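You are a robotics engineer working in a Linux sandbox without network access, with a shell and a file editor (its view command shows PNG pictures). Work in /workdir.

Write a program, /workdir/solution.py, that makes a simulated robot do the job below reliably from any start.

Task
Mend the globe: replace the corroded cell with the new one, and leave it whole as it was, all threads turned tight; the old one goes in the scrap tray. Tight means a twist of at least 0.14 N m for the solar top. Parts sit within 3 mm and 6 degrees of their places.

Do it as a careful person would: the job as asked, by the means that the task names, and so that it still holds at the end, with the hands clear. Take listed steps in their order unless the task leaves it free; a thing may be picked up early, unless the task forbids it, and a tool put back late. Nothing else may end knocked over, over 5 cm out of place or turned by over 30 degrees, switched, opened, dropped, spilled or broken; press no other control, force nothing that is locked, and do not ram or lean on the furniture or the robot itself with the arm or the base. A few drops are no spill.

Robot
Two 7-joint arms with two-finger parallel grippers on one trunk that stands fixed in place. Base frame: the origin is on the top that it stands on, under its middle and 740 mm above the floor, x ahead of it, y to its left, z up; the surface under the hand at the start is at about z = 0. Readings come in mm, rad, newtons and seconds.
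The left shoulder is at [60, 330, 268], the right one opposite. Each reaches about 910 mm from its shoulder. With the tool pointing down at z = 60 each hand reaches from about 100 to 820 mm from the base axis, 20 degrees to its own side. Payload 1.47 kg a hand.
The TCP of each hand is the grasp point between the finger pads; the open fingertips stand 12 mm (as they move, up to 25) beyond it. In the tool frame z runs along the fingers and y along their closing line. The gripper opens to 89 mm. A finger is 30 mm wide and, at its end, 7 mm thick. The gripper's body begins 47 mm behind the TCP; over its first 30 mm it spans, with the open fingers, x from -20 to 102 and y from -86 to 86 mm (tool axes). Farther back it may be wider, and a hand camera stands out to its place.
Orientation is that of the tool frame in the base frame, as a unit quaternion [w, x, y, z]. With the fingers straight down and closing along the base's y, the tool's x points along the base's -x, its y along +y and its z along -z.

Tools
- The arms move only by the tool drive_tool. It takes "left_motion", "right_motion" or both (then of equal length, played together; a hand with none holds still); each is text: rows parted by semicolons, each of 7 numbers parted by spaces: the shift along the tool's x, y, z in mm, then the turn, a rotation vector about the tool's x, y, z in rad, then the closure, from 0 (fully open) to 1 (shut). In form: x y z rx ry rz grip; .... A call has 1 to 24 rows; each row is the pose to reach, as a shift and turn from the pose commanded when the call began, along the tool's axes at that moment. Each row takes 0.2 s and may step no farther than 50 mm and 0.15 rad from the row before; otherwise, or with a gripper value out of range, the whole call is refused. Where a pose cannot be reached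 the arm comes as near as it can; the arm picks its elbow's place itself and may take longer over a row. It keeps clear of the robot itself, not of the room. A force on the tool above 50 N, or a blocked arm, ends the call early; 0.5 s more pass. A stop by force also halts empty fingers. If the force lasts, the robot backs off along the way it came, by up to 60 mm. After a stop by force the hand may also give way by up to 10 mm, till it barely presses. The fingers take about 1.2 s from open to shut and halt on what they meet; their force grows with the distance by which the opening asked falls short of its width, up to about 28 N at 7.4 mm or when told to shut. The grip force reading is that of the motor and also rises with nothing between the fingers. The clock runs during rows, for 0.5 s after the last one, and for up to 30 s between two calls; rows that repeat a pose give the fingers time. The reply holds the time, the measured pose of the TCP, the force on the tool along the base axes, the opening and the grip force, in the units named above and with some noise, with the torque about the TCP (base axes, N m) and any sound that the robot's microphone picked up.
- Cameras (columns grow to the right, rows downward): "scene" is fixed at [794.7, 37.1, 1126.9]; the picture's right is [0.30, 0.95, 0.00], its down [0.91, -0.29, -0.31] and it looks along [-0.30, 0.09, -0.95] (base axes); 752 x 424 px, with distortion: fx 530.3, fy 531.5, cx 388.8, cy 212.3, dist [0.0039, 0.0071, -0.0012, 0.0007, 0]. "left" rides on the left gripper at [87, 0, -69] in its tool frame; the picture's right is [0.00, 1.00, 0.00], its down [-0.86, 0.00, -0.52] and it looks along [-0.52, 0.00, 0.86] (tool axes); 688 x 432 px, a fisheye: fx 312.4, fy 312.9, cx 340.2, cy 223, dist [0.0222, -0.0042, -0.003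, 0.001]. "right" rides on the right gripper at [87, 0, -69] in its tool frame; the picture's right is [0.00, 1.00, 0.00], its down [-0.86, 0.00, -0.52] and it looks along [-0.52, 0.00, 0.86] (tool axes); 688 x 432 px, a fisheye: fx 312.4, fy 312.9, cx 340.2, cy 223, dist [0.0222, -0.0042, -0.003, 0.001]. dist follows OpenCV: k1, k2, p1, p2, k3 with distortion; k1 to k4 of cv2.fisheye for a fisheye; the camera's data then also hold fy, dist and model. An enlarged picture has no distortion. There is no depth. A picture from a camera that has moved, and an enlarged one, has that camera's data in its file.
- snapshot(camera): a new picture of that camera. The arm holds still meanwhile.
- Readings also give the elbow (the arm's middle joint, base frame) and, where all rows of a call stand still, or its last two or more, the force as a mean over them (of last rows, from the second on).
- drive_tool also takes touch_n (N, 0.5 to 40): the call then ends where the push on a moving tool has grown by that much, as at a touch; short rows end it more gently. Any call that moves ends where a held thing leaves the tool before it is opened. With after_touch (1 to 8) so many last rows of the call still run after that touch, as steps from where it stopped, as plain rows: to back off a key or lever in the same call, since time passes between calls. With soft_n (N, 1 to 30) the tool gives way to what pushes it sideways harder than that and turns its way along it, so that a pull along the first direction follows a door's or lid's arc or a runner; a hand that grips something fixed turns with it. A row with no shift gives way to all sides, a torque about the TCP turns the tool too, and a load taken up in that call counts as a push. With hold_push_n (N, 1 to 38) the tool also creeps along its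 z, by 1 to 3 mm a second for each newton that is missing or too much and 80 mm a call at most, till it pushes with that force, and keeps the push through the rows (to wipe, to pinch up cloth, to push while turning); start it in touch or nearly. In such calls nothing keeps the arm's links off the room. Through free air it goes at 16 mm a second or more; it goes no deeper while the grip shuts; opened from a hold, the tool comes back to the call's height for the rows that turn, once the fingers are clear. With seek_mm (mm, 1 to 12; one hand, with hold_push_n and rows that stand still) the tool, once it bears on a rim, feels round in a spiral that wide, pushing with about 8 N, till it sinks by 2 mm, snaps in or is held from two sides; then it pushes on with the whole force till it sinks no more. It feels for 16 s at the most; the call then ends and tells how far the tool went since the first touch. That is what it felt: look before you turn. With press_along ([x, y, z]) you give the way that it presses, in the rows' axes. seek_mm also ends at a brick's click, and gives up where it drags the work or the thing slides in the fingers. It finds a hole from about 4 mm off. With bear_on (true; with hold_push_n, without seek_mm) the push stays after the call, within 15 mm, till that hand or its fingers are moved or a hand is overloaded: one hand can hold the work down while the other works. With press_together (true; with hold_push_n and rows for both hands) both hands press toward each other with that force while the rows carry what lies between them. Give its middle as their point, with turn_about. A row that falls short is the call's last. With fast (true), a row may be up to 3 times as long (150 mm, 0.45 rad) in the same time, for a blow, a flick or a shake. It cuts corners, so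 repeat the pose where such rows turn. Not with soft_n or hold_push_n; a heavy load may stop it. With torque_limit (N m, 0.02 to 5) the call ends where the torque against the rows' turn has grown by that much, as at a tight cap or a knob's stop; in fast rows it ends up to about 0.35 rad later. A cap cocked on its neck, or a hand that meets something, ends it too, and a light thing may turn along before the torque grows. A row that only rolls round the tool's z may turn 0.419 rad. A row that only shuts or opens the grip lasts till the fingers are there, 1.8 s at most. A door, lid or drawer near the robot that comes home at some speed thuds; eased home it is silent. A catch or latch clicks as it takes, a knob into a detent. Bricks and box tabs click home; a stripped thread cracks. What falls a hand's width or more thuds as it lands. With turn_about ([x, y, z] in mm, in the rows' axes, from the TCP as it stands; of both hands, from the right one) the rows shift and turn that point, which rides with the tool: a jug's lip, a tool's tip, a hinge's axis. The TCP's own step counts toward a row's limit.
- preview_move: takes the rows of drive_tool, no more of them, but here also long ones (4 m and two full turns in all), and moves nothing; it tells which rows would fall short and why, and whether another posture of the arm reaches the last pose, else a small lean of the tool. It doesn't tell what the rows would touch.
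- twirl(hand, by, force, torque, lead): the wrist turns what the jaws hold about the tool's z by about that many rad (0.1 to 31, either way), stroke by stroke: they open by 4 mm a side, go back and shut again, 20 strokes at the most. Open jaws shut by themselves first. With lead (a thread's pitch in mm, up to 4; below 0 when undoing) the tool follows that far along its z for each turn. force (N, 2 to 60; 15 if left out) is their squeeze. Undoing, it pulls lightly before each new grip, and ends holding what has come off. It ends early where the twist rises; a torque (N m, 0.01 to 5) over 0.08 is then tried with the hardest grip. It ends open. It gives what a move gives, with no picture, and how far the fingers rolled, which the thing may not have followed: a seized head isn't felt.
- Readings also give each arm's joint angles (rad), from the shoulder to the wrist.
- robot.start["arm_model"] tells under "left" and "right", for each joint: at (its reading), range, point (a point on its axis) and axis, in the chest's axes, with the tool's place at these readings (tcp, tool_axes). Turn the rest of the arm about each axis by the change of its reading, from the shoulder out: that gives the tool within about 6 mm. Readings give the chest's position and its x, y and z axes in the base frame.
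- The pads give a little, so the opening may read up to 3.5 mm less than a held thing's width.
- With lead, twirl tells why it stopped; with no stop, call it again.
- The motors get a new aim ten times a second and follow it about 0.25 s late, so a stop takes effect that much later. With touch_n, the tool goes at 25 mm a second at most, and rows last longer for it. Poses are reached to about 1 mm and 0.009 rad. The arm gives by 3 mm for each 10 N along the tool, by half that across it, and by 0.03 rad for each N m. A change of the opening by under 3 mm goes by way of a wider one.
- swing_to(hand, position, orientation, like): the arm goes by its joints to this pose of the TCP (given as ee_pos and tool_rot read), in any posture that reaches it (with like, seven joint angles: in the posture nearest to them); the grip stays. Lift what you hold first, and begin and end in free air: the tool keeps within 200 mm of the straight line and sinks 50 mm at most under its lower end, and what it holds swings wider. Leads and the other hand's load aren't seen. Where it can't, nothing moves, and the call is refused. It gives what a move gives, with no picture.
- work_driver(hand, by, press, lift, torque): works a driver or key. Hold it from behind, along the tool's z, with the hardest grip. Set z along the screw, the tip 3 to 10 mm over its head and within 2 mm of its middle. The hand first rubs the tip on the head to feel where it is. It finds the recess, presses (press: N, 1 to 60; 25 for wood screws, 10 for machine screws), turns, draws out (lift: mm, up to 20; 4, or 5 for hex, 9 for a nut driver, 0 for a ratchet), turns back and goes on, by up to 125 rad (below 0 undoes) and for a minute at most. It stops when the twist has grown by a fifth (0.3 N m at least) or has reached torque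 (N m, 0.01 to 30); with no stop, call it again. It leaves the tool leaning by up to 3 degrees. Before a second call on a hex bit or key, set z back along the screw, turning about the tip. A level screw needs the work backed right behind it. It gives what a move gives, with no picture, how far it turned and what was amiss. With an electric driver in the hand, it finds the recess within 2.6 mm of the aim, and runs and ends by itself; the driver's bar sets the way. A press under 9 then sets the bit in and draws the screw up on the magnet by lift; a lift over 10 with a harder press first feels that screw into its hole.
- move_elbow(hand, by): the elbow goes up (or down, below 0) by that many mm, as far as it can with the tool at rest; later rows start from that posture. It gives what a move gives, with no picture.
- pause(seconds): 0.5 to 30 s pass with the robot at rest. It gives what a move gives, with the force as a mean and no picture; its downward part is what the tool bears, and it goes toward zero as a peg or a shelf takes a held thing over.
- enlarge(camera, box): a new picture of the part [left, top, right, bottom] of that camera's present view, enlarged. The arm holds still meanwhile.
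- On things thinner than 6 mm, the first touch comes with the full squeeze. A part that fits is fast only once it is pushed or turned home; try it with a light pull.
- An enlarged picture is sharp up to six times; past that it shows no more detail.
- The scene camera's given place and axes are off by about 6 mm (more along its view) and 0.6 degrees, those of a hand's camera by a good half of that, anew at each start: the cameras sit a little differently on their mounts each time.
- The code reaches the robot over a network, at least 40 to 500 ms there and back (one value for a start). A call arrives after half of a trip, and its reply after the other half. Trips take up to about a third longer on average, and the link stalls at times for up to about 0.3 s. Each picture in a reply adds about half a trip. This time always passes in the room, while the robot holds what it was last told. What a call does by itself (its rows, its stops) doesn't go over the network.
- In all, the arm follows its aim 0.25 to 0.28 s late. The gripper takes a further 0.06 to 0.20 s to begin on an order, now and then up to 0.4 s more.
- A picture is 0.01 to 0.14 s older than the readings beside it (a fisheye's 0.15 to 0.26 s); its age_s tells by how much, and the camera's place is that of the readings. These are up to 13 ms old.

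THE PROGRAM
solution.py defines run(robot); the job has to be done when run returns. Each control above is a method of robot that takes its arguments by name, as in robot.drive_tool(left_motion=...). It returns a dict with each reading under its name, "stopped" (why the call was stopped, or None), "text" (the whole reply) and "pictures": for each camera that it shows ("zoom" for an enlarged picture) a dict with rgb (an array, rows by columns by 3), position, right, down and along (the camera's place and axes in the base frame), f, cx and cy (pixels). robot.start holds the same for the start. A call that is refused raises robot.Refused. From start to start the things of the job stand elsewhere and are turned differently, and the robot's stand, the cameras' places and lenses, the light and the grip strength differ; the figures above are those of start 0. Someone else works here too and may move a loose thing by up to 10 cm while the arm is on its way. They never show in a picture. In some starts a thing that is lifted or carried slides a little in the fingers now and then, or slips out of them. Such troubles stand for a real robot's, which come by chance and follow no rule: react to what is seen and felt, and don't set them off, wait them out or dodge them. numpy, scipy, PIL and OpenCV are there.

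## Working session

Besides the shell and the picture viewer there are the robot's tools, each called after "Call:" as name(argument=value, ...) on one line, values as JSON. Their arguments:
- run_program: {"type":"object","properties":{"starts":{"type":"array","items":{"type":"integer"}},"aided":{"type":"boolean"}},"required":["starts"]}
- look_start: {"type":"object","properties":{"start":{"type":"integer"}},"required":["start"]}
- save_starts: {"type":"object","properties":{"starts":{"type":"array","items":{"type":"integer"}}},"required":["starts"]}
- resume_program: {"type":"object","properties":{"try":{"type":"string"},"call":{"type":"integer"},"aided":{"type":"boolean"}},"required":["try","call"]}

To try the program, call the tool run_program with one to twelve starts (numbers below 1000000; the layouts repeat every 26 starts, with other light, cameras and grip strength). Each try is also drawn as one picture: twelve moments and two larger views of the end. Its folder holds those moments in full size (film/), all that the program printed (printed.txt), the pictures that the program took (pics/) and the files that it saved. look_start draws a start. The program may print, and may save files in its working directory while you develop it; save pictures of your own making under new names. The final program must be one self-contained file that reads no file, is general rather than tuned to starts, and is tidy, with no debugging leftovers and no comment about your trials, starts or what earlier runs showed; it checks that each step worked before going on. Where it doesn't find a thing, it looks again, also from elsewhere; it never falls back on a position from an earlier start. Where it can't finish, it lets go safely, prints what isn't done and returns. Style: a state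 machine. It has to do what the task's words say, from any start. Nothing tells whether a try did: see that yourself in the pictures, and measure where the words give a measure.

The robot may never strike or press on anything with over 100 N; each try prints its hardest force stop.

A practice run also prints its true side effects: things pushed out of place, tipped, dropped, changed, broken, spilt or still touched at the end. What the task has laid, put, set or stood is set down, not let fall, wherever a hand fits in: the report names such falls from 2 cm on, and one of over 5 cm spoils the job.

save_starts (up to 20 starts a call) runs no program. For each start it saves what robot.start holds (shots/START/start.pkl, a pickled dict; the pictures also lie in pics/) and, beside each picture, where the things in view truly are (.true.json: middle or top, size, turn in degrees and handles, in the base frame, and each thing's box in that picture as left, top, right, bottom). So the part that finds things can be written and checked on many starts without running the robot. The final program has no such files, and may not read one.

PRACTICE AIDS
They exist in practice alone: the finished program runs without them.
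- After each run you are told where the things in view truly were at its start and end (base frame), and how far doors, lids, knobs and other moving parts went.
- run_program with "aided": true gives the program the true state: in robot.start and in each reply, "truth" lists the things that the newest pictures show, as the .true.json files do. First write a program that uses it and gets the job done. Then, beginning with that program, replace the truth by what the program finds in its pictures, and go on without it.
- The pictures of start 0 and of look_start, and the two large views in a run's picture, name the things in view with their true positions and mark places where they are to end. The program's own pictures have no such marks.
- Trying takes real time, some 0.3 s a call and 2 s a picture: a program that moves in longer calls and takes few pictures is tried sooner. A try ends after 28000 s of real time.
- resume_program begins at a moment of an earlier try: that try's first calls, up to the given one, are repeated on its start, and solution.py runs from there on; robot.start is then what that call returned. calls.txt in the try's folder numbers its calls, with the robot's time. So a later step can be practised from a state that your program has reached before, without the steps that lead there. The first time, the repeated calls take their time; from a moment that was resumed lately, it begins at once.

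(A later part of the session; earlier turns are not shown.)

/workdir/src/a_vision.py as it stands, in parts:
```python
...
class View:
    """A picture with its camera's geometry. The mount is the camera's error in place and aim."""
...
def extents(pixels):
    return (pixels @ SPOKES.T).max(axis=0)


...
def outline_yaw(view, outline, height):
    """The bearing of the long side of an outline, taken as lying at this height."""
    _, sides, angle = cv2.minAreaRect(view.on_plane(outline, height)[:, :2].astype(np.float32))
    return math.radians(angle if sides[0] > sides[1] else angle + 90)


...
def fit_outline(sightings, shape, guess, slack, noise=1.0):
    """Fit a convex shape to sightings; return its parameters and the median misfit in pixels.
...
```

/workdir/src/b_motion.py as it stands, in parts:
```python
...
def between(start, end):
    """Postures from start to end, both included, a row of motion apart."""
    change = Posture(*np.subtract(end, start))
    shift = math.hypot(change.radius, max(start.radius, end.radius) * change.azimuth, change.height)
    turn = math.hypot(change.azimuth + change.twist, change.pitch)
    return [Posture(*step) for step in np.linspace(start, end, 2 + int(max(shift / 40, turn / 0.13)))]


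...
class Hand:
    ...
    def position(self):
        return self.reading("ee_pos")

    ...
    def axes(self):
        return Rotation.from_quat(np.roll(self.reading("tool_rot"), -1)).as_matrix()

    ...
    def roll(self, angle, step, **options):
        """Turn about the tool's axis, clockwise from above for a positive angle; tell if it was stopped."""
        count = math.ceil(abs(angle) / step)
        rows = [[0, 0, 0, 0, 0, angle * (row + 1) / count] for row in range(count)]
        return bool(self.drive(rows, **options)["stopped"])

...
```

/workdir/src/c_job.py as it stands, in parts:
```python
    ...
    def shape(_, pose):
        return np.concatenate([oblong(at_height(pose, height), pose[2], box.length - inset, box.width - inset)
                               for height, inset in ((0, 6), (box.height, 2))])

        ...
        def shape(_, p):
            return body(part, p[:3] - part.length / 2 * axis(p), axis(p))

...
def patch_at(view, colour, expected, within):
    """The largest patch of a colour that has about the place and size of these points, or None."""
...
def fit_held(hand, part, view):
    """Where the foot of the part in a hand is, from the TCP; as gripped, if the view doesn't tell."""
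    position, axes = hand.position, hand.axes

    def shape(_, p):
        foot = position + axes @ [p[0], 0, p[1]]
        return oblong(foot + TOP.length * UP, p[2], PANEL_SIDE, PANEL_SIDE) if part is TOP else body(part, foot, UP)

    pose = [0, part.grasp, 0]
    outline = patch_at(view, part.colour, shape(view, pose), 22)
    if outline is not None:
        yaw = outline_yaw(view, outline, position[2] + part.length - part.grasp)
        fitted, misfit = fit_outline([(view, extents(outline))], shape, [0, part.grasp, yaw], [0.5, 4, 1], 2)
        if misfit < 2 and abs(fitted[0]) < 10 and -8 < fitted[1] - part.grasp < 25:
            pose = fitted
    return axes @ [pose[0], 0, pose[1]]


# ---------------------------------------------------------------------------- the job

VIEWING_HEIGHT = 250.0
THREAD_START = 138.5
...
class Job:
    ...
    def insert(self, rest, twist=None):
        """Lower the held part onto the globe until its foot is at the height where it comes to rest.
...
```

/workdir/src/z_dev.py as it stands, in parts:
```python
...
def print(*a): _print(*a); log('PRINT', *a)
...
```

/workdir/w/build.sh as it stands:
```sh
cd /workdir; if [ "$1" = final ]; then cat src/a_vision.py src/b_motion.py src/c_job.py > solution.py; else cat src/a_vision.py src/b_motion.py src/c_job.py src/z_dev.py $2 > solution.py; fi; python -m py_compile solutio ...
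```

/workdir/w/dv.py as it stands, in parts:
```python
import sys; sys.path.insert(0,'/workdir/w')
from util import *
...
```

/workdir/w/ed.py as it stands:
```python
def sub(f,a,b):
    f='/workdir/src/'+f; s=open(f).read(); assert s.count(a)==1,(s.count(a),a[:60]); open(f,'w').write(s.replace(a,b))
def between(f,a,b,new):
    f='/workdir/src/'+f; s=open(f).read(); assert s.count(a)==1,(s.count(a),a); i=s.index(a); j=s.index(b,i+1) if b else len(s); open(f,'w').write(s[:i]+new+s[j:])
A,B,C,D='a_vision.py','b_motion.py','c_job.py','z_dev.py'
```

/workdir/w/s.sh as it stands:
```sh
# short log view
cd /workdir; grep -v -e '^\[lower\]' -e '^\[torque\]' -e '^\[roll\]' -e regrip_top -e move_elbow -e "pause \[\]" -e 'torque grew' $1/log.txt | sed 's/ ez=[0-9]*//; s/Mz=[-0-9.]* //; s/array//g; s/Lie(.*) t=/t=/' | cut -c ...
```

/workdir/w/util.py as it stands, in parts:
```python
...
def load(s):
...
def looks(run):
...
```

Call:
run_program(starts=[124,125,126,127,128,129,130,131,132,133,134,135])

```text
start 124: the program ran to its end; ended at 608 s after 390 calls; force stops 0; side effects: none; picture: runs/029_start124/film.png
truly, at the start (base frame, mm): globe lantern middle [312.0, 44.0, 72.0], turned -12.0 degrees; new cell middle [350.0, 187.0, 25.0], turned -72.0 degrees; solar top middle [312.0, 44.0, 156.0], turned -12.0 degrees; scrap tray top [144.0, -76.0, 4.0], turned 58.0 degrees; globe lantern leaflet middle [356.0, 483.0, 133.0], turned 52.0 degrees; cell board middle [507.0, 204.0, 12.0], turned 74.0 degrees; scrap tray middle [144.0, -76.0, 14.0], turned 58.0 degrees
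truly, at the end (base frame, mm): globe lantern middle [312.0, 44.0, 72.0], turned -12.0 degrees; new cell middle [312.0, 45.0, 139.0], turned -63.0 degrees; solar top middle [312.0, 44.0, 156.0], turned -65.0 degrees; corroded cell middle [145.0, -77.0, 29.0], turned -52.0 degrees; scrap tray top [144.0, -76.0, 4.0], turned 58.0 degrees; globe lantern leaflet middle [356.0, 483.0, 133.0], turned 52.0 degrees
The globe is mended: new cell in, cap clicked home, top tight, old cell in the tray.

start 125: the program ran to its end; ended at 483 s after 327 calls; force stops 0; side effects: none; picture: runs/029_start125/film.png
truly, at the start (base frame, mm): globe lantern middle [508.0, -191.0, 72.0], turned -36.0 degrees; new cell middle [560.0, -29.0, 25.0], turned -180.0 degrees; solar top middle [508.0, -191.0, 156.0], turned -36.0 degrees; scrap tray top [277.0, -27.0, 4.0], turned -33.0 degrees; globe lantern leaflet middle [806.0, 136.0, 133.0], turned -4.0 degrees
truly, at the end (base frame, mm): globe lantern middle [509.0, -191.0, 72.0], turned -36.0 degrees; solar top middle [509.0, -191.0, 156.0], turned -50.0 degrees; corroded cell middle [277.0, -28.0, 29.0], turned -34.0 degrees; scrap tray top [277.0, -27.0, 4.0], turned -33.0 degrees
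The globe is mended: new cell in, cap clicked home, top tight, old cell in the tray.

start 126: the program ran to its end; ended at 531 s after 319 calls; force stops 0; side effects: none; picture: runs/029_start126/film.png
truly, at the start (base frame, mm): globe lantern middle [442.0, 32.0, 72.0], turned 26.0 degrees; new cell middle [627.0, -70.0, 25.0], turned -47.0 degrees; solar top middle [442.0, 32.0, 156.0], turned 26.0 degrees; scrap tray top [240.0, -113.0, 4.0], turned 0.0 degrees; scrap tray middle [240.0, -113.0, 14.0], turned 0.0 degrees
truly, at the end (base frame, mm): globe lantern middle [445.0, 31.0, 72.0], turned 28.0 degrees; solar top middle [445.0, 31.0, 156.0], turned -64.0 degrees; corroded cell middle [242.0, -112.0, 29.0], turned 21.0 degrees; scrap tray top [240.0, -112.0, 4.0], turned 0.0 degrees
The globe is mended: new cell in, cap clicked home, top tight, old cell in the tray.

start 127: the program ran to its end; ended at 568 s after 383 calls; force stops 0; side effects: none; picture: runs/029_start127/film.png
truly, at the start (base frame, mm): globe lantern middle [328.0, 92.0, 72.0], turned 26.0 degrees; new cell middle [527.0, 142.0, 25.0], turned 173.0 degrees; solar top middle [328.0, 92.0, 156.0], turned 26.0 degrees; scrap tray top [108.0, -95.0, 4.0], turned 48.0 degrees; globe lantern leaflet middle [339.0, 475.0, 133.0], turned 56.0 degrees; cell board middle [456.0, 215.0, 12.0], turned 54.0 degrees
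truly, at the end (base frame, mm): globe lantern middle [328.0, 93.0, 72.0], turned 26.0 degrees; new cell middle [328.0, 93.0, 139.0], turned -179.0 degrees; solar top middle [328.0, 93.0, 156.0], turned -108.0 degrees; corroded cell middle [110.0, -95.0, 29.0], turned 28.0 degrees; scrap tray top [108.0, -95.0, 4.0], turned 48.0 degrees; globe lantern leaflet middle [339.0, 475.0, 133.0], turned 56.0 degrees; cell board middle [456.0, 215.0, 12.0], turned 54.0 degrees
The globe is mended: new cell in, cap clicked home, top tight, old cell in the tray.

start 128: the program ran to its end; ended at 546 s after 340 calls; force stops 0; side effects: none; picture: runs/029_start128/film.png
truly, at the start (base frame, mm): globe lantern middle [486.0, 16.0, 72.0], turned -11.0 degrees; new cell middle [705.0, -102.0, 33.0], turned -8.0 degrees; solar top middle [486.0, 16.0, 156.0], turned -11.0 degrees; scrap tray top [276.0, -88.0, 4.0], turned 1.0 degrees; scrap tray middle [276.0, -88.0, 14.0], turned 1.0 degrees
truly, at the end (base frame, mm): globe lantern middle [487.0, 15.0, 72.0], turned -11.0 degrees; solar top middle [487.0, 15.0, 156.0], turned -34.0 degrees; corroded cell middle [276.0, -87.0, 29.0], turned -44.0 degrees; scrap tray top [276.0, -88.0, 4.0], turned 1.0 degrees
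The globe is mended: new cell in, cap clicked home, top tight, old cell in the tray.

start 129: the program ran to its end; ended at 678 s after 449 calls; force stops 0; side effects: none; picture: runs/029_start129/film.png
truly, at the start (base frame, mm): globe lantern middle [246.0, 41.0, 72.0], turned 58.0 degrees; new cell middle [386.0, 193.0, 33.0], turned 39.0 degrees; solar top middle [246.0, 41.0, 156.0], turned 58.0 degrees; scrap tray top [84.0, -124.0, 4.0], turned 19.0 degrees; cell board middle [387.0, 231.0, 12.0], turned 40.0 degrees; globe lantern leaflet middle [336.0, 478.0, 133.0], turned 41.0 degrees; scrap tray middle [84.0, -124.0, 14.0], turned 19.0 degrees
truly, at the end (base frame, mm): globe lantern middle [246.0, 43.0, 72.0], turned 57.0 degrees; new cell middle [247.0, 43.0, 139.0], turned 50.0 degrees; solar top middle [246.0, 43.0, 156.0], turned 0.0 degrees; corroded cell middle [83.0, -125.0, 29.0], turned 56.0 degrees; scrap tray top [84.0, -124.0, 4.0], turned 19.0 degrees; globe lantern leaflet middle [336.0, 478.0, 133.0], turned 41.0 degrees; cell board middle [387.0, 231.0, 12.0], turned 40.0 degrees
The globe is mended: new cell in, cap clicked home, top tight, old cell in the tray.

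start 130: the program ran to its end; ended at 700 s after 418 calls; force stops 0; side effects: none; picture: runs/029_start130/film.png
truly, at the start (base frame, mm): globe lantern middle [304.0, 105.0, 72.0], turned 70.0 degrees; new cell middle [600.0, 191.0, 25.0], turned 35.0 degrees; solar top middle [304.0, 105.0, 156.0], turned 70.0 degrees; scrap tray top [212.0, -86.0, 4.0], turned 68.0 degrees; cell board middle [427.0, 244.0, 12.0], turned 77.0 degrees; scrap tray middle [212.0, -86.0, 14.0], turned 68.0 degrees; globe lantern leaflet middle [428.0, 511.0, 133.0], turned 46.0 degrees
truly, at the end (base frame, mm): globe lantern middle [301.0, 101.0, 72.0], turned -157.0 degrees; solar top middle [301.0, 101.0, 156.0], turned -67.0 degrees; corroded cell middle [211.0, -86.0, 29.0], turned 69.0 degrees; scrap tray top [212.0, -86.0, 4.0], turned 68.0 degrees; globe lantern leaflet middle [428.0, 511.0, 133.0], turned 46.0 degrees; cell board middle [427.0, 244.0, 12.0], turned 77.0 degrees
put_on_top: the solar top does not go into its place
The globe is mended: new cell in, cap clicked home, top tight, old cell in the tray.

start 131: the program ran to its end; ended at 509 s after 321 calls; force stops 0; side effects: none; picture: runs/029_start131/film.png
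truly, at the start (base frame, mm): globe lantern middle [256.0, 100.0, 72.0], turned 70.0 degrees; new cell middle [358.0, 215.0, 25.0], turned -3.0 degrees; solar top middle [256.0, 100.0, 156.0], turned 70.0 degrees; scrap tray top [143.0, -63.0, 4.0], turned 60.0 degrees; globe lantern leaflet middle [322.0, 526.0, 133.0], turned 59.0 degrees; cell board middle [471.0, 239.0, 12.0], turned 32.0 degrees
truly, at the end (base frame, mm): globe lantern middle [260.0, 101.0, 72.0], turned 74.0 degrees; solar top middle [260.0, 101.0, 156.0], turned -96.0 degrees; corroded cell middle [142.0, -64.0, 29.0], turned 60.0 degrees; scrap tray top [143.0, -63.0, 4.0], turned 60.0 degrees; globe lantern leaflet middle [322.0, 526.0, 133.0], turned 59.0 degrees; cell board middle [471.0, 239.0, 12.0], turned 32.0 degrees
The globe is mended: new cell in, cap clicked home, top tight, old cell in the tray.

start 132: the program ran to its end; ended at 505 s after 335 calls; force stops 0; side effects: none; picture: runs/029_start132/film.png
truly, at the start (base frame, mm): globe lantern middle [454.0, 111.0, 72.0], turned 61.0 degrees; new cell middle [315.0, 222.0, 25.0], turned 38.0 degrees; solar top middle [454.0, 111.0, 156.0], turned 61.0 degrees; scrap tray top [191.0, 25.0, 4.0], turned 37.0 degrees; globe lantern leaflet middle [390.0, 531.0, 133.0], turned 56.0 degrees; cell board middle [533.0, 310.0, 12.0], turned 29.0 degrees
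truly, at the end (base frame, mm): globe lantern middle [455.0, 110.0, 72.0], turned 60.0 degrees; solar top middle [455.0, 110.0, 156.0], turned 39.0 degrees; corroded cell middle [192.0, 26.0, 29.0], turned 17.0 degrees; scrap tray top [191.0, 25.0, 4.0], turned 37.0 degrees; globe lantern leaflet middle [390.0, 531.0, 133.0], turned 56.0 degrees; cell board middle [533.0, 310.0, 12.0], turned 29.0 degrees
The globe is mended: new cell in, cap clicked home, top tight, old cell in the tray.

start 133: the program ran to its end; ended at 694 s after 410 calls; force stops 0; side effects: none; picture: runs/029_start133/film.png
truly, at the start (base frame, mm): globe lantern middle [307.0, -13.0, 72.0], turned 33.0 degrees; new cell middle [176.0, 88.0, 25.0], turned -97.0 degrees; solar top middle [307.0, -13.0, 156.0], turned 33.0 degrees; scrap tray top [105.0, -108.0, 4.0], turned 63.0 degrees; cell board middle [424.0, 138.0, 12.0], turned 45.0 degrees; globe lantern leaflet middle [377.0, 407.0, 133.0], turned 45.0 degrees
truly, at the end (base frame, mm): globe lantern middle [307.0, -13.0, 72.0], turned 33.0 degrees; new cell middle [307.0, -13.0, 139.0], turned 39.0 degrees; contact cap middle [307.0, -13.0, 157.0], turned -3.0 degrees; solar top middle [307.0, -13.0, 156.0], turned -49.0 degrees; corroded cell middle [102.0, -110.0, 29.0], turned 32.0 degrees; scrap tray top [105.0, -108.0, 4.0], turned 63.0 degrees; globe lantern leaflet middle [377.0, 407.0, 133.0], turned 45.0 degrees
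The globe is mended: new cell in, cap clicked home, top tight, old cell in the tray.

start 134: the program ran to its end; ended at 498 s after 331 calls; force stops 0; side effects: none; picture: runs/029_start134/film.png
truly, at the start (base frame, mm): globe lantern middle [354.0, 65.0, 72.0], turned 0.0 degrees; new cell middle [441.0, 323.0, 25.0], turned -74.0 degrees; solar top middle [354.0, 65.0, 156.0], turned 0.0 degrees; scrap tray top [148.0, -64.0, 4.0], turned 53.0 degrees; globe lantern leaflet middle [389.0, 498.0, 133.0], turned 39.0 degrees; cell board middle [464.0, 214.0, 12.0], turned 35.0 degrees; scrap tray middle [148.0, -64.0, 14.0], turned 53.0 degrees
truly, at the end (base frame, mm): globe lantern middle [355.0, 65.0, 72.0], turned 1.0 degrees; solar top middle [355.0, 65.0, 156.0], turned -80.0 degrees; corroded cell middle [147.0, -64.0, 29.0], turned 12.0 degrees; scrap tray top [148.0, -64.0, 4.0], turned 53.0 degrees; globe lantern leaflet middle [389.0, 498.0, 133.0], turned 39.0 degrees
The globe is mended: new cell in, cap clicked home, top tight, old cell in the tray.

start 135: the program ran to its end; ended at 561 s after 321 calls; force stops 0; side effects: none; picture: runs/029_start135/film.png
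truly, at the start (base frame, mm): globe lantern middle [359.0, 51.0, 72.0], turned 21.0 degrees; new cell middle [403.0, 214.0, 25.0], turned 83.0 degrees; solar top middle [359.0, 51.0, 156.0], turned 21.0 degrees; scrap tray top [171.0, -63.0, 4.0], turned 50.0 degrees; scrap tray middle [171.0, -63.0, 14.0], turned 50.0 degrees; globe lantern leaflet middle [384.0, 474.0, 133.0], turned 46.0 degrees
truly, at the end (base frame, mm): globe lantern middle [359.0, 52.0, 72.0], turned 20.0 degrees; new cell middle [360.0, 52.0, 139.0], turned 112.0 degrees; solar top middle [359.0, 52.0, 156.0], turned -6.0 degrees; corroded cell middle [171.0, -64.0, 29.0], turned 1.0 degrees; scrap tray top [171.0, -63.0, 4.0], turned 50.0 degrees; globe lantern leaflet middle [384.0, 474.0, 133.0], turned 46.0 degrees
The globe is mended: new cell in, cap clicked home, top tight, old cell in the tray.
```

```bash
cd /workdir && sed -n '/> put_on_top/,$p' runs/029_start130/log.txt | sed 's/ ez=[0-9]*//; s/array//g' | grep -v "pause \[\]" | cut -c1-210 | head -120
```

```text
[inspect] -> put_on_top t=373.5 l p=[282.2 127.2 250. ] b=-0.01 F=[ 0.   0.5 -0.1] Mz=0.05 w=58.7  g=[304.43 105.74] crown=contact cap
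[examine] solar top [420. -60.  22.] -> Lie(middle=([420.8 , -57.55,  22.  ]), axis=([0., 0., 1.])) t=385.4 l p=[422.3 -57.5  84.2] b=-0.00 F=[-0.1 -0.3 -0.3] Mz=0.0 w=88.8  (([420.8 , -57.55,  22.  ]), ([0., 0
   ROOM solar top 73.9
[close_on] ('solar top', 58.0, 28.0, 0.0) [420.8  -57.55  28.  ] 0.0 -> None t=398.2 l p=[420.7 -57.6  28.2] b=-0.01 F=[-0.6  0.4 -0.4] Mz=-0.01 w=57.4 
   held solar top [ 0.  0. 28.] 
[lower] 54 3 -> True t=420.5 l p=[303.4 105.4 198.2] b=2.21 F=[-0.2  0.7 -0.7] Mz=0.02 w=56.9 
[lower] 36.70011203540318 6 -> True t=422.1 l p=[303.8 105.3 194. ] b=2.20 F=[-1.3 -0.5  1.5] Mz=-0.01 w=56.9 
    > 439.4 drive_tool ['the left tool went since the first touch: [-4.3, 1.2, 0.2]']
[lower] 32.8001120354032 3 -> True t=442.8 l p=[299.3 106.7 194.2] b=2.21 F=[ 2.9  3.2 -0.3] Mz=0.02 w=56.9 
PRINT put_on_top: the solar top does not go into its place
[comes_free] -> False t=449.5 l p=[299.1 106.8 194.2] b=2.21 F=[ 2.   1.2 -4. ] Mz=0.02 w=56.9 
[recover] -> None t=452.6 l p=[298.1 106.6 256. ] b=2.21 F=[ 0.5 -0.2  0.1] Mz=-0.02 w=81.4 
[inspect] -> take_off_top t=455.2 l p=[297.2  76.6 249.2] b=2.07 F=[ 0.  -0.1  0.1] Mz=-0.01 w=81.4  g=[300.57 108.79] crown=solar top
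[close_on] ('solar top', 58.0, 28.0, 0.0) [300.57 108.79 162.  ] -> None t=476.3 l p=[300.5 108.3 162.2] b=-2.19 F=[ 0.6 -1.7 -0.6] Mz=-0.02 w=57.7 
[roll] -0.4 0.05 -> False t=478.6 l p=[300.9 108.7 160.7] b=-1.81 F=[ 1.  -1.1  3. ] Mz=-0.34 w=57.7 
[roll] -2.8 0.3 -> False t=481.3 l p=[300.1 109.7 156.3] b=1.00 F=[-2.2  1.5  0.4] Mz=-0.18 w=58.0 
[roll] -1.2048990886271513 0.3 -> False t=483.0 l p=[300.3 108.2 155.9] b=2.20 F=[0.8 0.2 0.6] Mz=-0.32 w=57.0 
[roll] 2.8 0.4 -> False t=488.8 l p=[300.1 108.5 155.4] b=-0.60 F=[-0.7 -0.1 -0.5] Mz=0.01 w=83.3 
[roll] 1.599708564038501 0.4 -> False t=490.3 l p=[300.1 108.9 155.4] b=-2.20 F=[ 0.5 -1.  -0.1] Mz=0.01 w=83.3 
[regrip_top] -2.2 -> None t=496.2 l p=[299.9  99.2 156.5] b=-2.20 F=[-2.5 -2.9  0.4] Mz=0.04 w=57.2 
[roll] -0.4 0.05 -> False t=498.5 l p=[301.2  99.5 156. ] b=-1.80 F=[0.5 4.1 6. ] Mz=-0.06 w=57.2 
[roll] -2.8 0.3 -> False t=501.2 l p=[300.7  99.  156. ] b=0.99 F=[1.  0.8 5.8] Mz=-0.49 w=57.7 
[roll] -1.2065564344598612 0.3 -> False t=502.9 l p=[300.1  99.8 155.7] b=2.20 F=[-0.7  1.5  3.8] Mz=-0.48 w=57.7 
[roll] 2.8 0.4 -> False t=508.8 l p=[300.4  99.7 156. ] b=-0.59 F=[ 0.3  0.3 -0.4] Mz=0.02 w=83.1 
[roll] 1.608526489707939 0.4 -> False t=510.5 l p=[300.  100.1 155.3] b=-2.20 F=[-0.2  0.4  0.2] Mz=-0.01 w=83.1 
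[regrip_top] -2.2 -> None t=515.2 l p=[300.3 102.  155.9] b=-2.20 F=[-0.2  0.5  0. ] Mz=0.01 w=56.7 
[roll] -0.4 0.05 -> False t=517.5 l p=[300.6 100.6 155.7] b=-1.81 F=[-0.9 -1.1  4.1] Mz=-0.41 w=57.2 
[roll] -2.8 0.3 -> False t=520.3 l p=[301.3 101.6 156.2] b=1.01 F=[ 1.9 -0.4  3. ] Mz=0.03 w=56.9 
[roll] -1.191365412078129 0.3 -> False t=521.8 l p=[300.8 101.5 156.2] b=2.20 F=[ 0.1 -1.3  4. ] Mz=-0.03 w=56.9 
[comes_free] -> True t=539.4 l p=[300.8 102.3 219.5] b=2.19 F=[ 0.2  0.6 -0.8] Mz=0.0 w=56.9 
[lower] 75 3 -> True t=547.8 l p=[480.2   9.8  22.1] b=2.08 F=[-0.1 -0.3  0.6] Mz=-0.01 w=56.9 
[set_down] [480.  10.   0.] -> None t=553.0 l p=[479.4  10.4  81.8] b=2.08 F=[-0.1  0.1 -0.7] Mz=0.01 w=82.8 
[inspect] -> put_on_top t=558.0 l p=[292.5  72.8 250.7] b=2.08 F=[-0.2 -1.2  0. ] Mz=0.01 w=82.8  g=[301.14 101.9 ] crown=contact cap
[examine] solar top [480.  10.  22.] -> Lie(middle=([480.49,  10.75,  22.  ]), axis=([0., 0., 1.])) t=569.3 l p=[477.5  15.4  82.1] b=2.07 F=[0.  0.2 0.5] Mz=0.02 w=88.9  (([480.49,  10.75,  22.  ]), ([0., 0., 
   ROOM solar top 44.4
[close_on] ('solar top', 58.0, 28.0, 0.0) [480.49  10.75  28.  ] 0.0 -> None t=581.7 l p=[481.   10.7  28.3] b=2.08 F=[-0.2 -0.8  0.3] Mz=-0.02 w=56.6 
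   held solar top [-0.  0. 28.] 
[lower] 54 3 -> True t=602.8 l p=[300.8 101.9 166.8] b=2.20 F=[-0.7 -0.1  0.2] Mz=-0.02 w=56.6 
[insert] 138.5 2.2 -> None t=602.8 l p=[300.8 101.9 166.8] b=2.20 F=[-0.7 -0.1  0.2] Mz=-0.02 w=56.6 
[roll] 2.8 0.28 -> False t=605.6 l p=[300.8 100.5 165.4] b=-0.60 F=[-3.  -1.   5.1] Mz=0.02 w=56.6 
[torque] -> 0.0075 t=609.1 l p=[300.8 100.5 165.4] b=-0.60 F=[-3.7 -0.1  4. ] Mz=-0.01 w=56.6 
[roll] 1.098778140455456 0.28 -> False t=610.6 l p=[300.3 100.9 165. ] b=-1.70 F=[-3.2 -2.9  4.3] Mz=0.04 w=56.6 
[torque] -> 0.009999999999999998 t=614.2 l p=[300.4 100.9 165. ] b=-1.70 F=[-1.8 -4.3  3.9] Mz=-0.02 w=56.6 
[roll] -2.8 0.4 -> False t=620.0 l p=[300.8 101.3 163.4] b=1.10 F=[0.4 0.1 0.6] Mz=-0.02 w=83.2 
[roll] -1.0965912358000793 0.4 -> False t=621.4 l p=[300.5 101.9 164. ] b=2.20 F=[-0.3 -0.1 -0.8] Mz=0.02 w=83.2 
[regrip_top] 2.2 -> None t=629.4 l p=[300.8 101.3 165.3] b=2.20 F=[-0.8 -0.7  1.4] Mz=0.01 w=57.2 
[roll] 2.8 0.28 -> False t=632.1 l p=[301.  101.2 164. ] b=-0.60 F=[-2.5  1.5  4.9] Mz=-0.01 w=57.2 
[torque] -> -0.009999999999999998 t=635.6 l p=[301.  101.1 164. ] b=-0.60 F=[-2.5  2.3  5.2] Mz=-0.02 w=57.2 
[roll] 1.1014255755826083 0.12 -> False t=638.4 l p=[301.  101.1 163.5] b=-1.70 F=[-1.8  3.2  5.3] Mz=0.02 w=57.2 
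[torque] -> 0.03 t=641.9 l p=[301.1 101.1 163.5] b=-1.70 F=[-1.9  2.2  4.3] Mz=0.03 w=57.2 
[roll] -2.8 0.4 -> False t=647.7 l p=[300.4 101.5 163.4] b=1.10 F=[-0.5  0.9 -0.1] Mz=0.04 w=83.2 
[roll] -1.0981632082105834 0.4 -> False t=649.1 l p=[300.5 101.6 162.6] b=2.20 F=[ 0.5 -1.4 -0.1] Mz=-0.01 w=83.2 
[regrip_top] 2.2 -> None t=653.8 l p=[301.  101.4 163.6] b=2.20 F=[-0.4  0.4 -1. ] Mz=-0.03 w=57.2 
    > 657.0 drive_tool ['stopped in row 13 (left hand): the torque grew by the amount asked; the commanded pose is now the measured one']
[roll] 2.8 0.12 -> True t=657.0 l p=[301.1 101.3 163. ] b=0.88 F=[-0.3  0.1  0.7] Mz=-0.06 w=57.2 
[roll] 0.06 0.02 -> False t=658.3 l p=[301.2 101.2 163. ] b=0.82 F=[-3.8  3.1  8.7] Mz=0.15 w=57.2 
[torque] -> 0.12 t=661.9 l p=[301.2 101.2 163. ] b=0.82 F=[-3.6  2.9  9. ] Mz=0.1 w=57.2 
[roll] 0.06 0.02 -> False t=663.2 l p=[301.3 101.2 162.9] b=0.77 F=[-4.6  3.1  9.8] Mz=0.17 w=57.2 
[torque] -> 0.155 t=666.8 l p=[301.4 101.2 162.9] b=0.77 F=[-4.5  2.3  9.5] Mz=0.17 w=57.2 
[roll] 0.06 0.02 -> False t=668.1 l p=[301.4 101.2 162.9] b=0.71 F=[-4.6  1.7  9.2] Mz=0.19 w=57.2 
[torque] -> 0.19 t=671.6 l p=[301.4 101.2 162.8] b=0.71 F=[-4.2  3.1  9.2] Mz=0.18 w=57.2 
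[roll] 0.06 0.02 -> False t=673.0 l p=[301.5 101.1 162.8] b=0.65 F=[-4.1  3.3  9.1] Mz=0.21 w=57.2 
[torque] -> 0.205 t=676.5 l p=[301.5 101.1 162.7] b=0.65 F=[-3.8  3.5  8.3] Mz=0.21 w=57.2 
[roll] 0.06 0.02 -> False t=677.8 l p=[301.5 101.1 162.7] b=0.59 F=[-3.6  2.6 10.4] Mz=0.23 w=57.2 
[torque] -> 0.21249999999999997 t=681.4 l p=[301.6 101.1 162.6] b=0.58 F=[-4.5  3.  10.4] Mz=0.18 w=57.2 
[roll] 0.06 0.02 -> False t=682.7 l p=[301.6 101.1 162.6] b=0.52 F=[-1.7  1.8  7.9] Mz=0.24 w=57.2 
[torque] -> 0.24 t=686.2 l p=[301.6 101.  162.6] b=0.52 F=[-2.2  2.5  8.6] Mz=0.25 w=57.2 
[screw_down] -> True t=686.2 l p=[301.6 101.  162.6] b=0.52 F=[-2.2  2.5  8.6] Mz=0.25 w=57.2 
[inspect] -> finish t=694.1 l p=[272.5 109.7 248.8] b=0.48 F=[ 0.4 -0.4 -0.4] Mz=-0.01 w=82.1  g=[301.58 101.68] crown=solar top
    > 700.1 move_elbow ['left hand out of reach, approached as far as the arm can: row 1']
PRINT The globe is mended: new cell in, cap clicked home, top tight, old cell in the tray.
END 700.1 cpu 37.870542827
```

View /workdir/runs/029_start130/film.png

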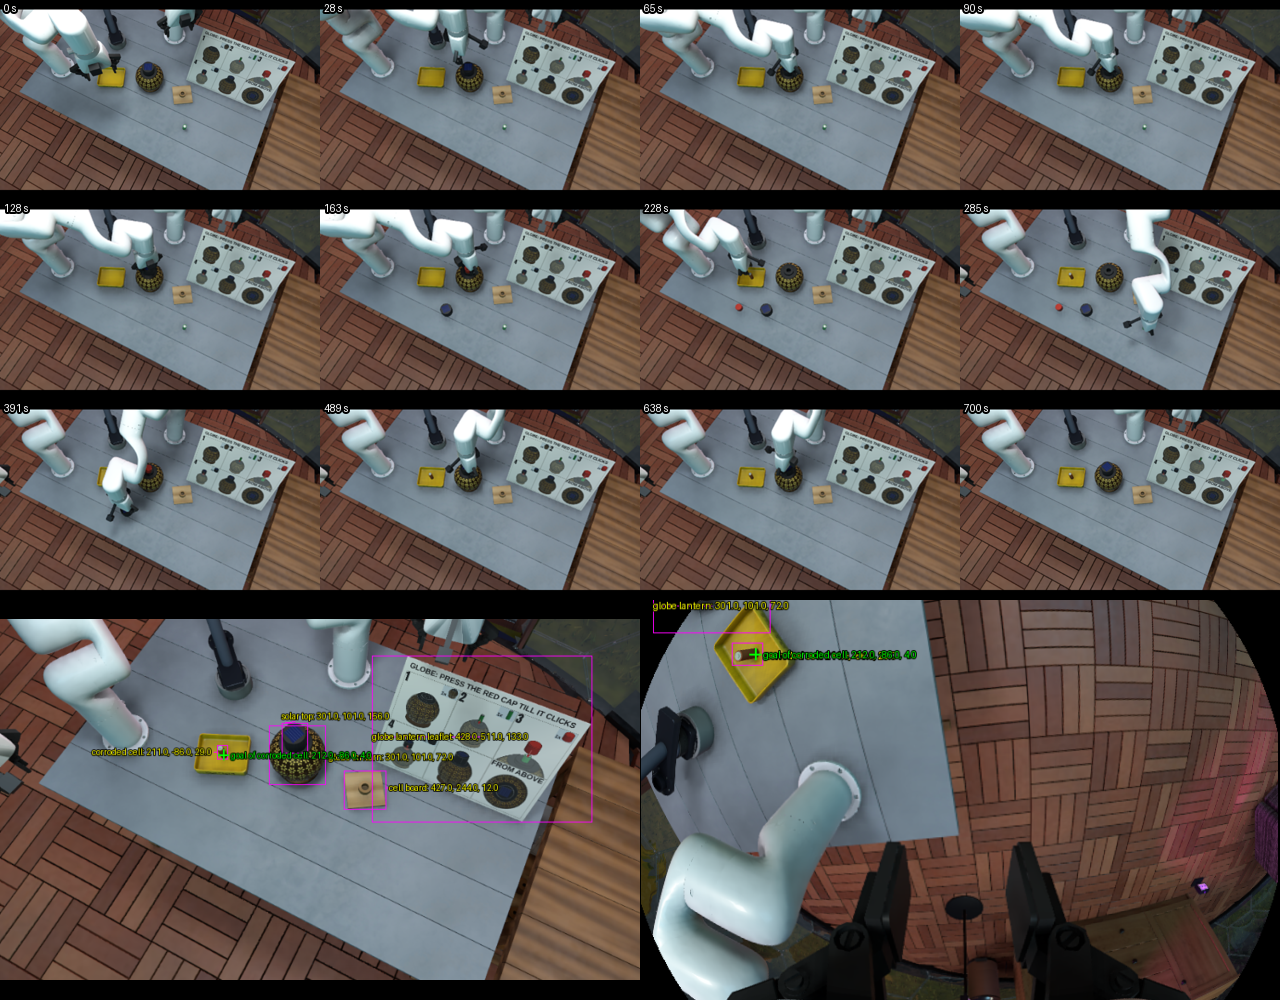

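```bash
cd /workdir && python - <<'EOF'
import pickle,glob
L=[]
with open('runs/029_start130/looks.pkl','rb') as f:
    while True:
        try: L.append(pickle.load(f))
        except EOFError: break
pics=sorted(p for p in glob.glob('runs/029_start130/pics/*.png'))
print(len(L),len(pics),pics[:5])
for i,l in enumerate(L):
    if l['time']>370: print(i,l['time'],l['cam'],l['load'],l['who'][-3:],pics[i+3] if i+3<len(pics) else None)
EOF
cat w/util.py | head -40
```

```text
43 46 ['runs/029_start130/pics/000_left.png', 'runs/029_start130/pics/000_right.png', 'runs/029_start130/pics/000_scene.png', 'runs/029_start130/pics/005_scene.png', 'runs/029_start130/pics/007_left.png']
29 373.5 left None ['view_globe', 'look', 'look'] runs/029_start130/pics/250_left.png
30 380.4 left None ['examine', 'look', 'look'] runs/029_start130/pics/254_left.png
31 385.4 left None ['examine', 'look', 'look'] runs/029_start130/pics/257_left.png
32 408.9 left solar top ['view_globe', 'look', 'look'] runs/029_start130/pics/271_left.png
33 455.2 left None ['view_globe', 'look', 'look'] runs/029_start130/pics/298_left.png
34 491.5 left None ['regrip_top', 'look', 'look'] runs/029_start130/pics/320_left.png
35 511.7 left None ['regrip_top', 'look', 'look'] runs/029_start130/pics/333_left.png
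36 558.0 left None ['view_globe', 'look', 'look'] runs/029_start130/pics/364_left.png
37 564.4 left None ['examine', 'look', 'look'] runs/029_start130/pics/368_left.png
38 569.3 left None ['examine', 'look', 'look'] runs/029_start130/pics/371_left.png
39 588.7 left solar top ['view_globe', 'look', 'look'] runs/029_start130/pics/384_left.png
40 622.5 left None ['regrip_top', 'look', 'look'] runs/029_start130/pics/409_left.png
41 650.2 left None ['regrip_top', 'look', 'look'] runs/029_start130/pics/430_left.png
42 694.1 left None ['view_globe', 'look', 'look'] runs/029_start130/pics/465_left.png
import pickle, json, numpy as np, cv2
def load(s):
    d=pickle.load(open(f'/workdir/shots/{s}/start.pkl','rb')); T={}
    for ss in (s,s%26,s%26+26):
        for c in ('scene','left','right'):
            try:
                for t in json.load(open(f'/workdir/shots/{ss}/pics/000_{c}.true.json'))['things']:
                    t['c']=np.array(t.get('centre',t.get('top'))); T.setdefault(t['name'],t)
            except FileNotFoundError: pass
    return d,T
def proj(p,P):
    d=np.asarray(P,float)-p['position']; x,y,z=d@p['right'],d@p['down'],d@p['along']
    x,y=x/z,y/z; r2=x*x+y*y; k=p.get('dist')
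    if p.get('model')=='radial':
        f=1+k[0]*r2+k[1]*r2**2; x,y=x*f+2*k[2]*x*y+k[3]*(r2+2*x*x),y*f+k[2]*(r2+2*y*y)+2*k[3]*x*y
    elif p.get('model')=='fisheye':
        r=np.sqrt(r2)+1e-9; t=np.arctan(r); f=t*(1+k[0]*t**2+k[1]*t**4+k[2]*t**6+k[3]*t**8)/r; x,y=x*f,y*f
    return np.stack([p['f']*x+p['cx'],p.get('fy',p['f'])*y+p['cy']],-1)
import glob, os
def looks(run):
    L=[]
    with open(run+'/looks.pkl','rb') as f:
        while True:
            try: L.append(pickle.load(f))
            except EOFError: break
    F=[x for x in sorted(glob.glob(run+'/pics/*.png')) if '/000_' not in x]
    out=[]; 
    for l in L:
        while F:
            f=F.pop(0); j=json.load(open(f[:-3]+'json'))
            if l['cam'] in f.split('/')[-1] and np.allclose(j['position'],l['pic']['position'],atol=.11): break
        l['file']=f; l['pic']['rgb']=cv2.imread(f)[:,:,::-1].copy(); out.append(l)
    return out
```

```bash
cd /workdir && python - <<'EOF'
import cv2,numpy as np
P='runs/029_start130/pics/%d_left.png'
im=[cv2.imread(P%i) for i in (271,384,298,320,333,409)]
for a,t in zip(im,('271 held 1st','384 held 2nd','298 after release','320 regrip','333 regrip','409 normal regrip')): cv2.putText(a,t,(5,20),0,0.6,(0,255,255),2)
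cv2.imwrite('/tmp/m1.png',np.vstack([np.hstack(im[i:i+2]) for i in (0,2,4)]))
EOF
```

```text
(no output)
```

View /tmp/m1.png

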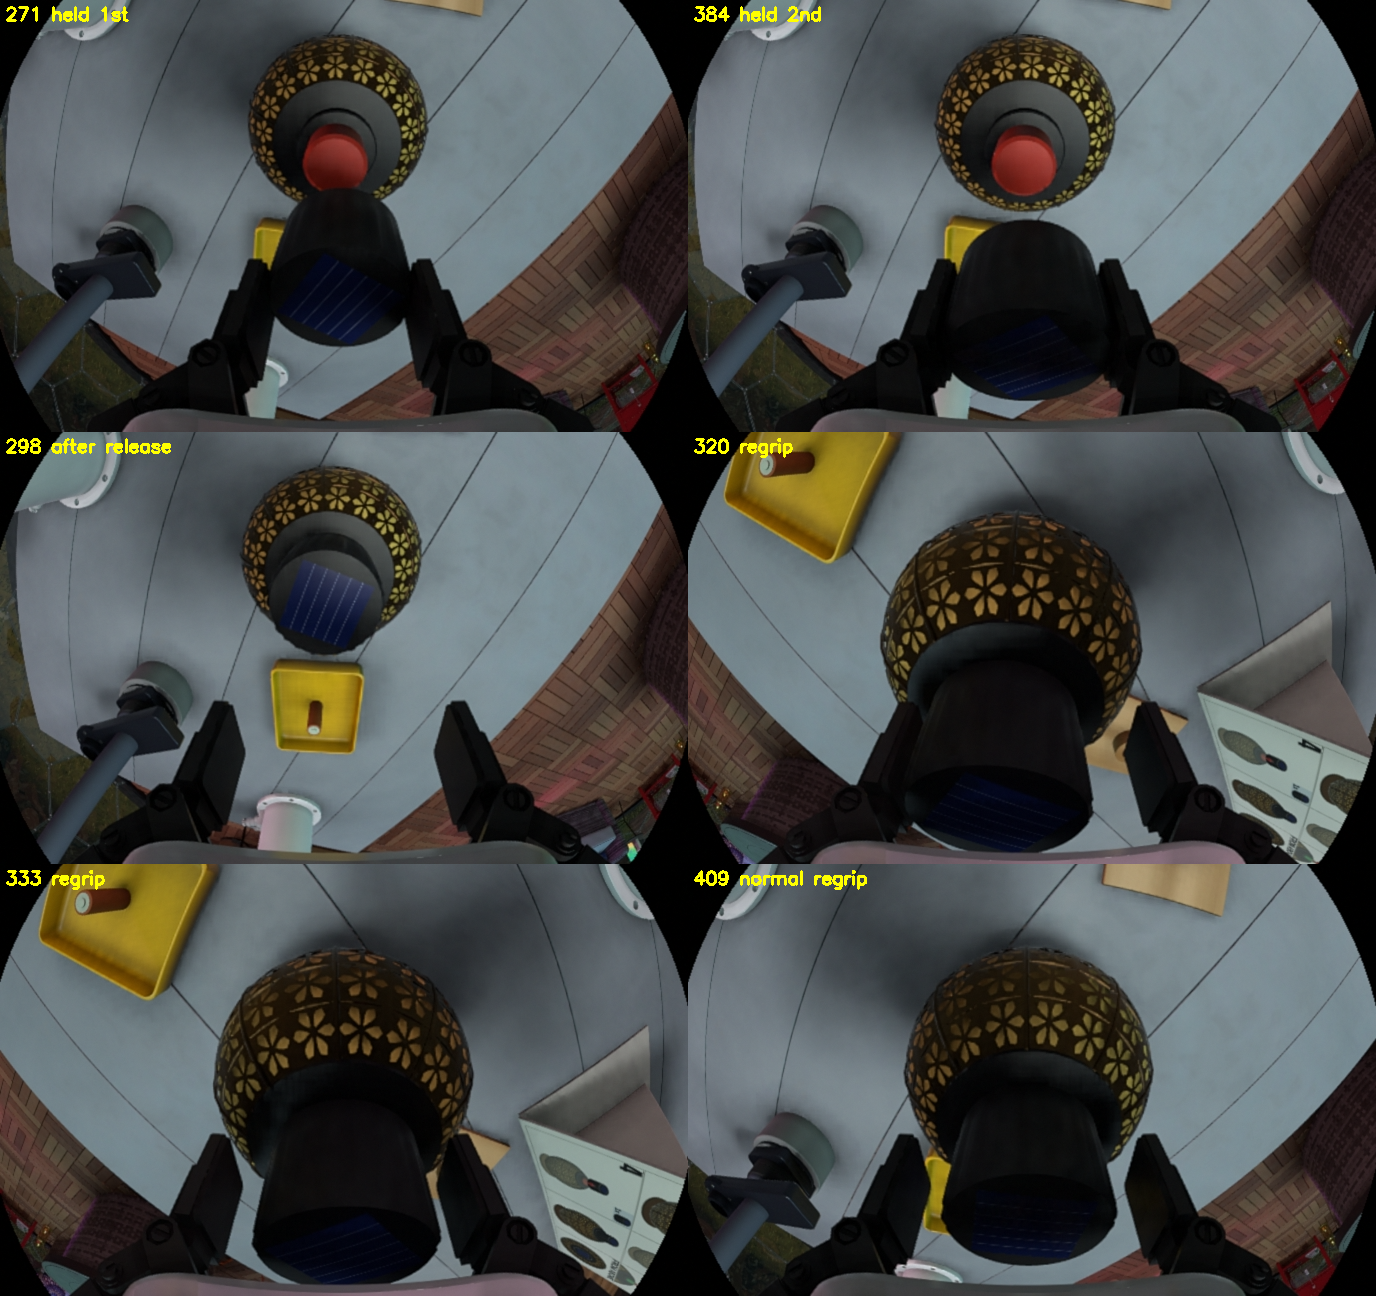

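```bash
cd /workdir && cat > /tmp/e.py <<'EOF'
import sys; sys.path.insert(0,'/workdir/w')
from ed import *
between(C, '    pose = [0, part.grasp, 0]\n', '\n\n# ---------------------------------------------------------------------------- the job', '''    for hang in (part.grasp, part.grasp + 12, part.grasp + 24):
        outline = patch_at(view, part.colour, shape(view, [0, hang, 0]), 22)
        if outline is not None:
            yaw = outline_yaw(view, outline, position[2] + part.length - hang)
            (aside, below, _), misfit = fit_outline([(view, extents(outline))], shape, [0, hang, yaw], [0.5, 4, 1], 2)
            if misfit < 2 and abs(aside) < 10 and abs(below - hang) < 9:
                return axes @ [aside, 0, below]
    return axes @ [0, 0, part.grasp]
''')
EOF
python /tmp/e.py && sh w/build.sh final && cat > w/t_held.py <<'EOF'
import sys, glob, importlib.util, numpy as np
sys.path.insert(0,'/workdir/w'); sys.path.insert(0,'/workdir')
from util import looks
import solution as S
old={}; exec(''.join(open(f'/workdir/src_bak_026/{f}').read() for f in ('a_vision.py','b_motion.py','c_job.py')), old)
class H: pass
np.set_printoptions(precision=1, suppress=True)
for run in sorted(sum((glob.glob(f'/workdir/runs/{a}*') for a in sys.argv[1:]), [])):
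    try: L=looks(run)
    except Exception as e: print(run,e); continue
    for l in L:
        if l['load'] and 'insert' in l['who'] and l['cam']!='scene':
            h=H(); h.position=np.array(l['now'][l['cam']+'_ee_pos']); h.axes=S.Rotation.from_quat(np.roll(l['now'][l['cam']+'_tool_rot'],-1)).as_matrix()
            part=[p for p in (S.TOP,S.CAP,S.NEW_CELL) if p.name==l['load']][0]; po=[old[n] for n in ('TOP','CAP','NEW_CELL') if old[n].name==l['load']][0]
            a=h.axes.T@S.fit_held(h,part,S.View(l['pic'],l['mount']))-[0,0,part.grasp]; b=h.axes.T@old['fit_held'](h,po,old['View'](l['pic'],l['mount']))-[0,0,part.grasp]
            t=l['T'].get(part.name); t=None if not t else h.axes.T@(np.array(t['centre'])-part.length/2*S.UP-h.position)-[0,0,part.grasp]
            flag='DIFF' if abs(a-b).max()>.3 else ''
            if flag or abs(a).max()>4 or abs(a).max()<1e-6 or t is not None and abs(a-t).max()>3: print(run[-13:],l['file'][-13:],part.name,'new',a,'old',b,'true',t,flag)
EOF
python w/t_held.py 022 023 024 025 026 028 029
```

```text
1525 solution.py
/022_start101 197_right.png new cell new [ 0. -0.  0.] old [ 0. -0.  0.] true None 
/022_start105 /224_left.png new cell new [-0.4  0.   3.2] old [ 0. -0.  0.] true None DIFF
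/022_start105 /302_left.png solar top new [-0.  0.  0.] old [-0.  0.  0.] true None 
/022_start106 /242_left.png contact cap new [-0. -0.  0.] old [-0. -0.  0.] true None 
/022_start109 212_right.png new cell new [0. 0. 0.] old [0. 0. 0.] true None 
/022_start109 271_right.png new cell new [-0.  0.  0.] old [-0.  0.  0.] true None 
/022_start109 329_right.png new cell new [ 0. -0.  0.] old [ 0. -0.  0.] true None 
/022_start111 245_right.png new cell new [-0. -0. -0.] old [-0. -0. -0.] true None 
/022_start111 281_right.png contact cap new [-0.  0. -0.] old [-0.  0. -0.] true None 
/workdir/runs/023_start101 [Errno 2] No such file or directory: '/workdir/runs/023_start101/looks.pkl'
s/024_start52 /246_left.png new cell new [-0.1 -0.   4.2] old [-0.1 -0.   4.2] true [2.8 0.3 0. ] 
s/024_start52 /317_left.png contact cap new [-0.  0.  0.] old [-0.  0.  0.] true [ 2.3  0.2 -0.2] 
s/024_start55 /249_left.png new cell new [-0.2  0.   3.2] old [-0.2  0.   3.2] true [ 1.8  0.6 -0.3] 
s/024_start55 292_right.png contact cap new [ 0. -0. -0.] old [ 0. -0. -0.] true [ 0.3  0.3 -0.4] 
s/024_start57 203_right.png new cell new [ 0. -0.  0.] old [ 0. -0.  0.] true [ 2.3 -0.2 -0.6] 
s/024_start57 268_right.png contact cap new [-0.  0.  0.] old [-0.  0.  0.] true [ 1.9 -0.   0.1] 
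s/024_start59 342_right.png new cell new [-0.3  0.   2. ] old [-0.3  0.   2. ] true [ 0.9 -0.  -1.7] 
s/024_start61 /234_left.png new cell new [-0.2  0.   4.1] old [-0.2  0.   4.1] true [1.  0.6 1.1] 
s/025_start52 /287_left.png contact cap new [-0.  0.  0.] old [-0.  0.  0.] true [1.7 0.1 0.3] 
s/025_start52 /361_left.png solar top new [-0.3 -0.  10.7] old [-0.2 -0.  10.4] true [ 1.  -0.2 10. ] 
s/025_start58 247_right.png new cell new [0. 0. 0.] old [0. 0. 0.] true [ 0.3 -0.3 -0.7] 
s/025_start60 263_right.png new cell new [-0.3 -0.  -3.4] old [-0.3 -0.  -3.4] true [ 1.5  0.3 -7.7] 
s/025_start60 302_right.png contact cap new [-0.  -0.   8.6] old [-0.  -0.   8.6] true [-0.2  0.3  9.3] 
s/025_start64 202_right.png new cell new [ 0.  0. -0.] old [ 0.  0. -0.] true [ 0.1  0.2 -0.8] 
s/025_start67 232_right.png new cell new [0. 0. 0.] old [0. 0. 0.] true [-0.4 -0.1 -0.4] 
s/025_start67 468_right.png solar top new [ 0. -0.  0.] old [ 0. -0.  0.] true [ 0.8 -0.5  0.8] 
s/026_start63 /306_left.png solar top new [ 0. -0. -0.] old [ 0. -0. -0.] true [ 0.8 -0.3 -0.2] 
s/026_start66 /380_left.png new cell new [-0.2 -0.   3.2] old [-0.2 -0.   3.2] true [ 3.4 -0.1  0.3] 
s/026_start67 243_right.png new cell new [ 0. -0. -0.] old [ 0. -0. -0.] true [-0.3  0.4 -0.6] 
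s/026_start67 316_right.png contact cap new [ 0. -0.  0.] old [ 0. -0.  0.] true [-1.  -0.4  2.1] 
s/026_start68 204_right.png new cell new [-0. -0. -0.] old [-0. -0. -0.] true [ 1.3  0.1 -1. ] 
s/026_start69 351_right.png new cell new [0. 0. 0.] old [0. 0. 0.] true [ 2.2 -0.1  0.1] 
s/026_start70 /254_left.png new cell new [-0.1 -0.  16.9] old [ 0.  -0.  15.8] true [ 0.1  0.8 13.5] DIFF
s/026_start70 368_right.png solar top new [ 0.  0. -0.] old [ 0.  0. -0.] true [ 1.7  0.3 -0. ] 
s/026_start72 233_right.png new cell new [-0. -0.  0.] old [-0. -0.  0.] true [ 0.4  0.8 -0.2] 
/028_start112 216_right.png new cell new [-0.  0. -0.] old [-0.  0. -0.] true None 
/028_start113 /197_left.png new cell new [-0.3  0.   3.6] old [-0. -0.  0.] true None DIFF
/028_start114 192_right.png new cell new [0. 0. 0.] old [0. 0. 0.] true None 
/028_start116 194_right.png new cell new [-0. -0.  0.] old [-0. -0.  0.] true None 
/028_start116 231_right.png contact cap new [0.2 0.  4.9] old [0.2 0.  4.9] true None 
/028_start117 /217_left.png new cell new [-0. -0.  0.] old [-0. -0.  0.] true None 
/028_start119 218_right.png new cell new [0. 0. 0.] old [0. 0. 0.] true None 
/028_start120 199_right.png new cell new [-0. -0. -0.] old [-0. -0. -0.] true None 
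/028_start121 200_right.png new cell new [ 0. -0.  0.] old [ 0. -0.  0.] true None 
/028_start122 288_right.png solar top new [ 0. -0.  0.] old [ 0. -0.  0.] true None 
/029_start124 194_right.png new cell new [ 0. -0.  0.] old [ 0. -0.  0.] true None 
/029_start125 203_right.png new cell new [-0.  0.  0.] old [-0.  0.  0.] true None 
/029_start126 202_right.png new cell new [0. 0. 0.] old [0. 0. 0.] true None 
/029_start126 242_right.png contact cap new [0. 0. 0.] old [0. 0. 0.] true None 
/029_start127 247_right.png contact cap new [0. 0. 0.] old [0. 0. 0.] true None 
/029_start127 320_right.png contact cap new [-0.  0.  0.] old [-0.  0.  0.] true None 
/029_start128 227_right.png new cell new [-0.3  0.  -5.6] old [-0.3  0.  -5.6] true None 
/029_start128 /306_left.png solar top new [-0.  0.  0.] old [-0.  0.  0.] true None 
/029_start129 198_right.png new cell new [ 0.  0. -0.] old [ 0.  0. -0.] true None 
/029_start130 /235_left.png contact cap new [ 0. -0.  0.] old [ 0. -0.  0.] true None 
/029_start130 /271_left.png solar top new [-0.   0.  27.4] old [0. 0. 0.] true None DIFF
/029_start130 /384_left.png solar top new [-0.  0.  0.] old [-0.  0.  0.] true None 
/029_start131 /281_left.png solar top new [-0. -0.  0.] old [-0. -0.  0.] true None 
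/029_start132 /209_left.png new cell new [0. 0. 0.] old [0. 0. 0.] true None 
/029_start132 /253_left.png contact cap new [ 0. -0.  0.] old [ 0. -0.  0.] true None 
/029_start133 /219_left.png new cell new [-0.4  0.   5.5] old [0. 0. 0.] true None DIFF
/029_start133 259_right.png contact cap new [-0. -0. -0.] old [-0. -0. -0.] true None 
/029_start135 196_right.png new cell new [0. 0. 0.] old [0. 0. 0.] true None 
```

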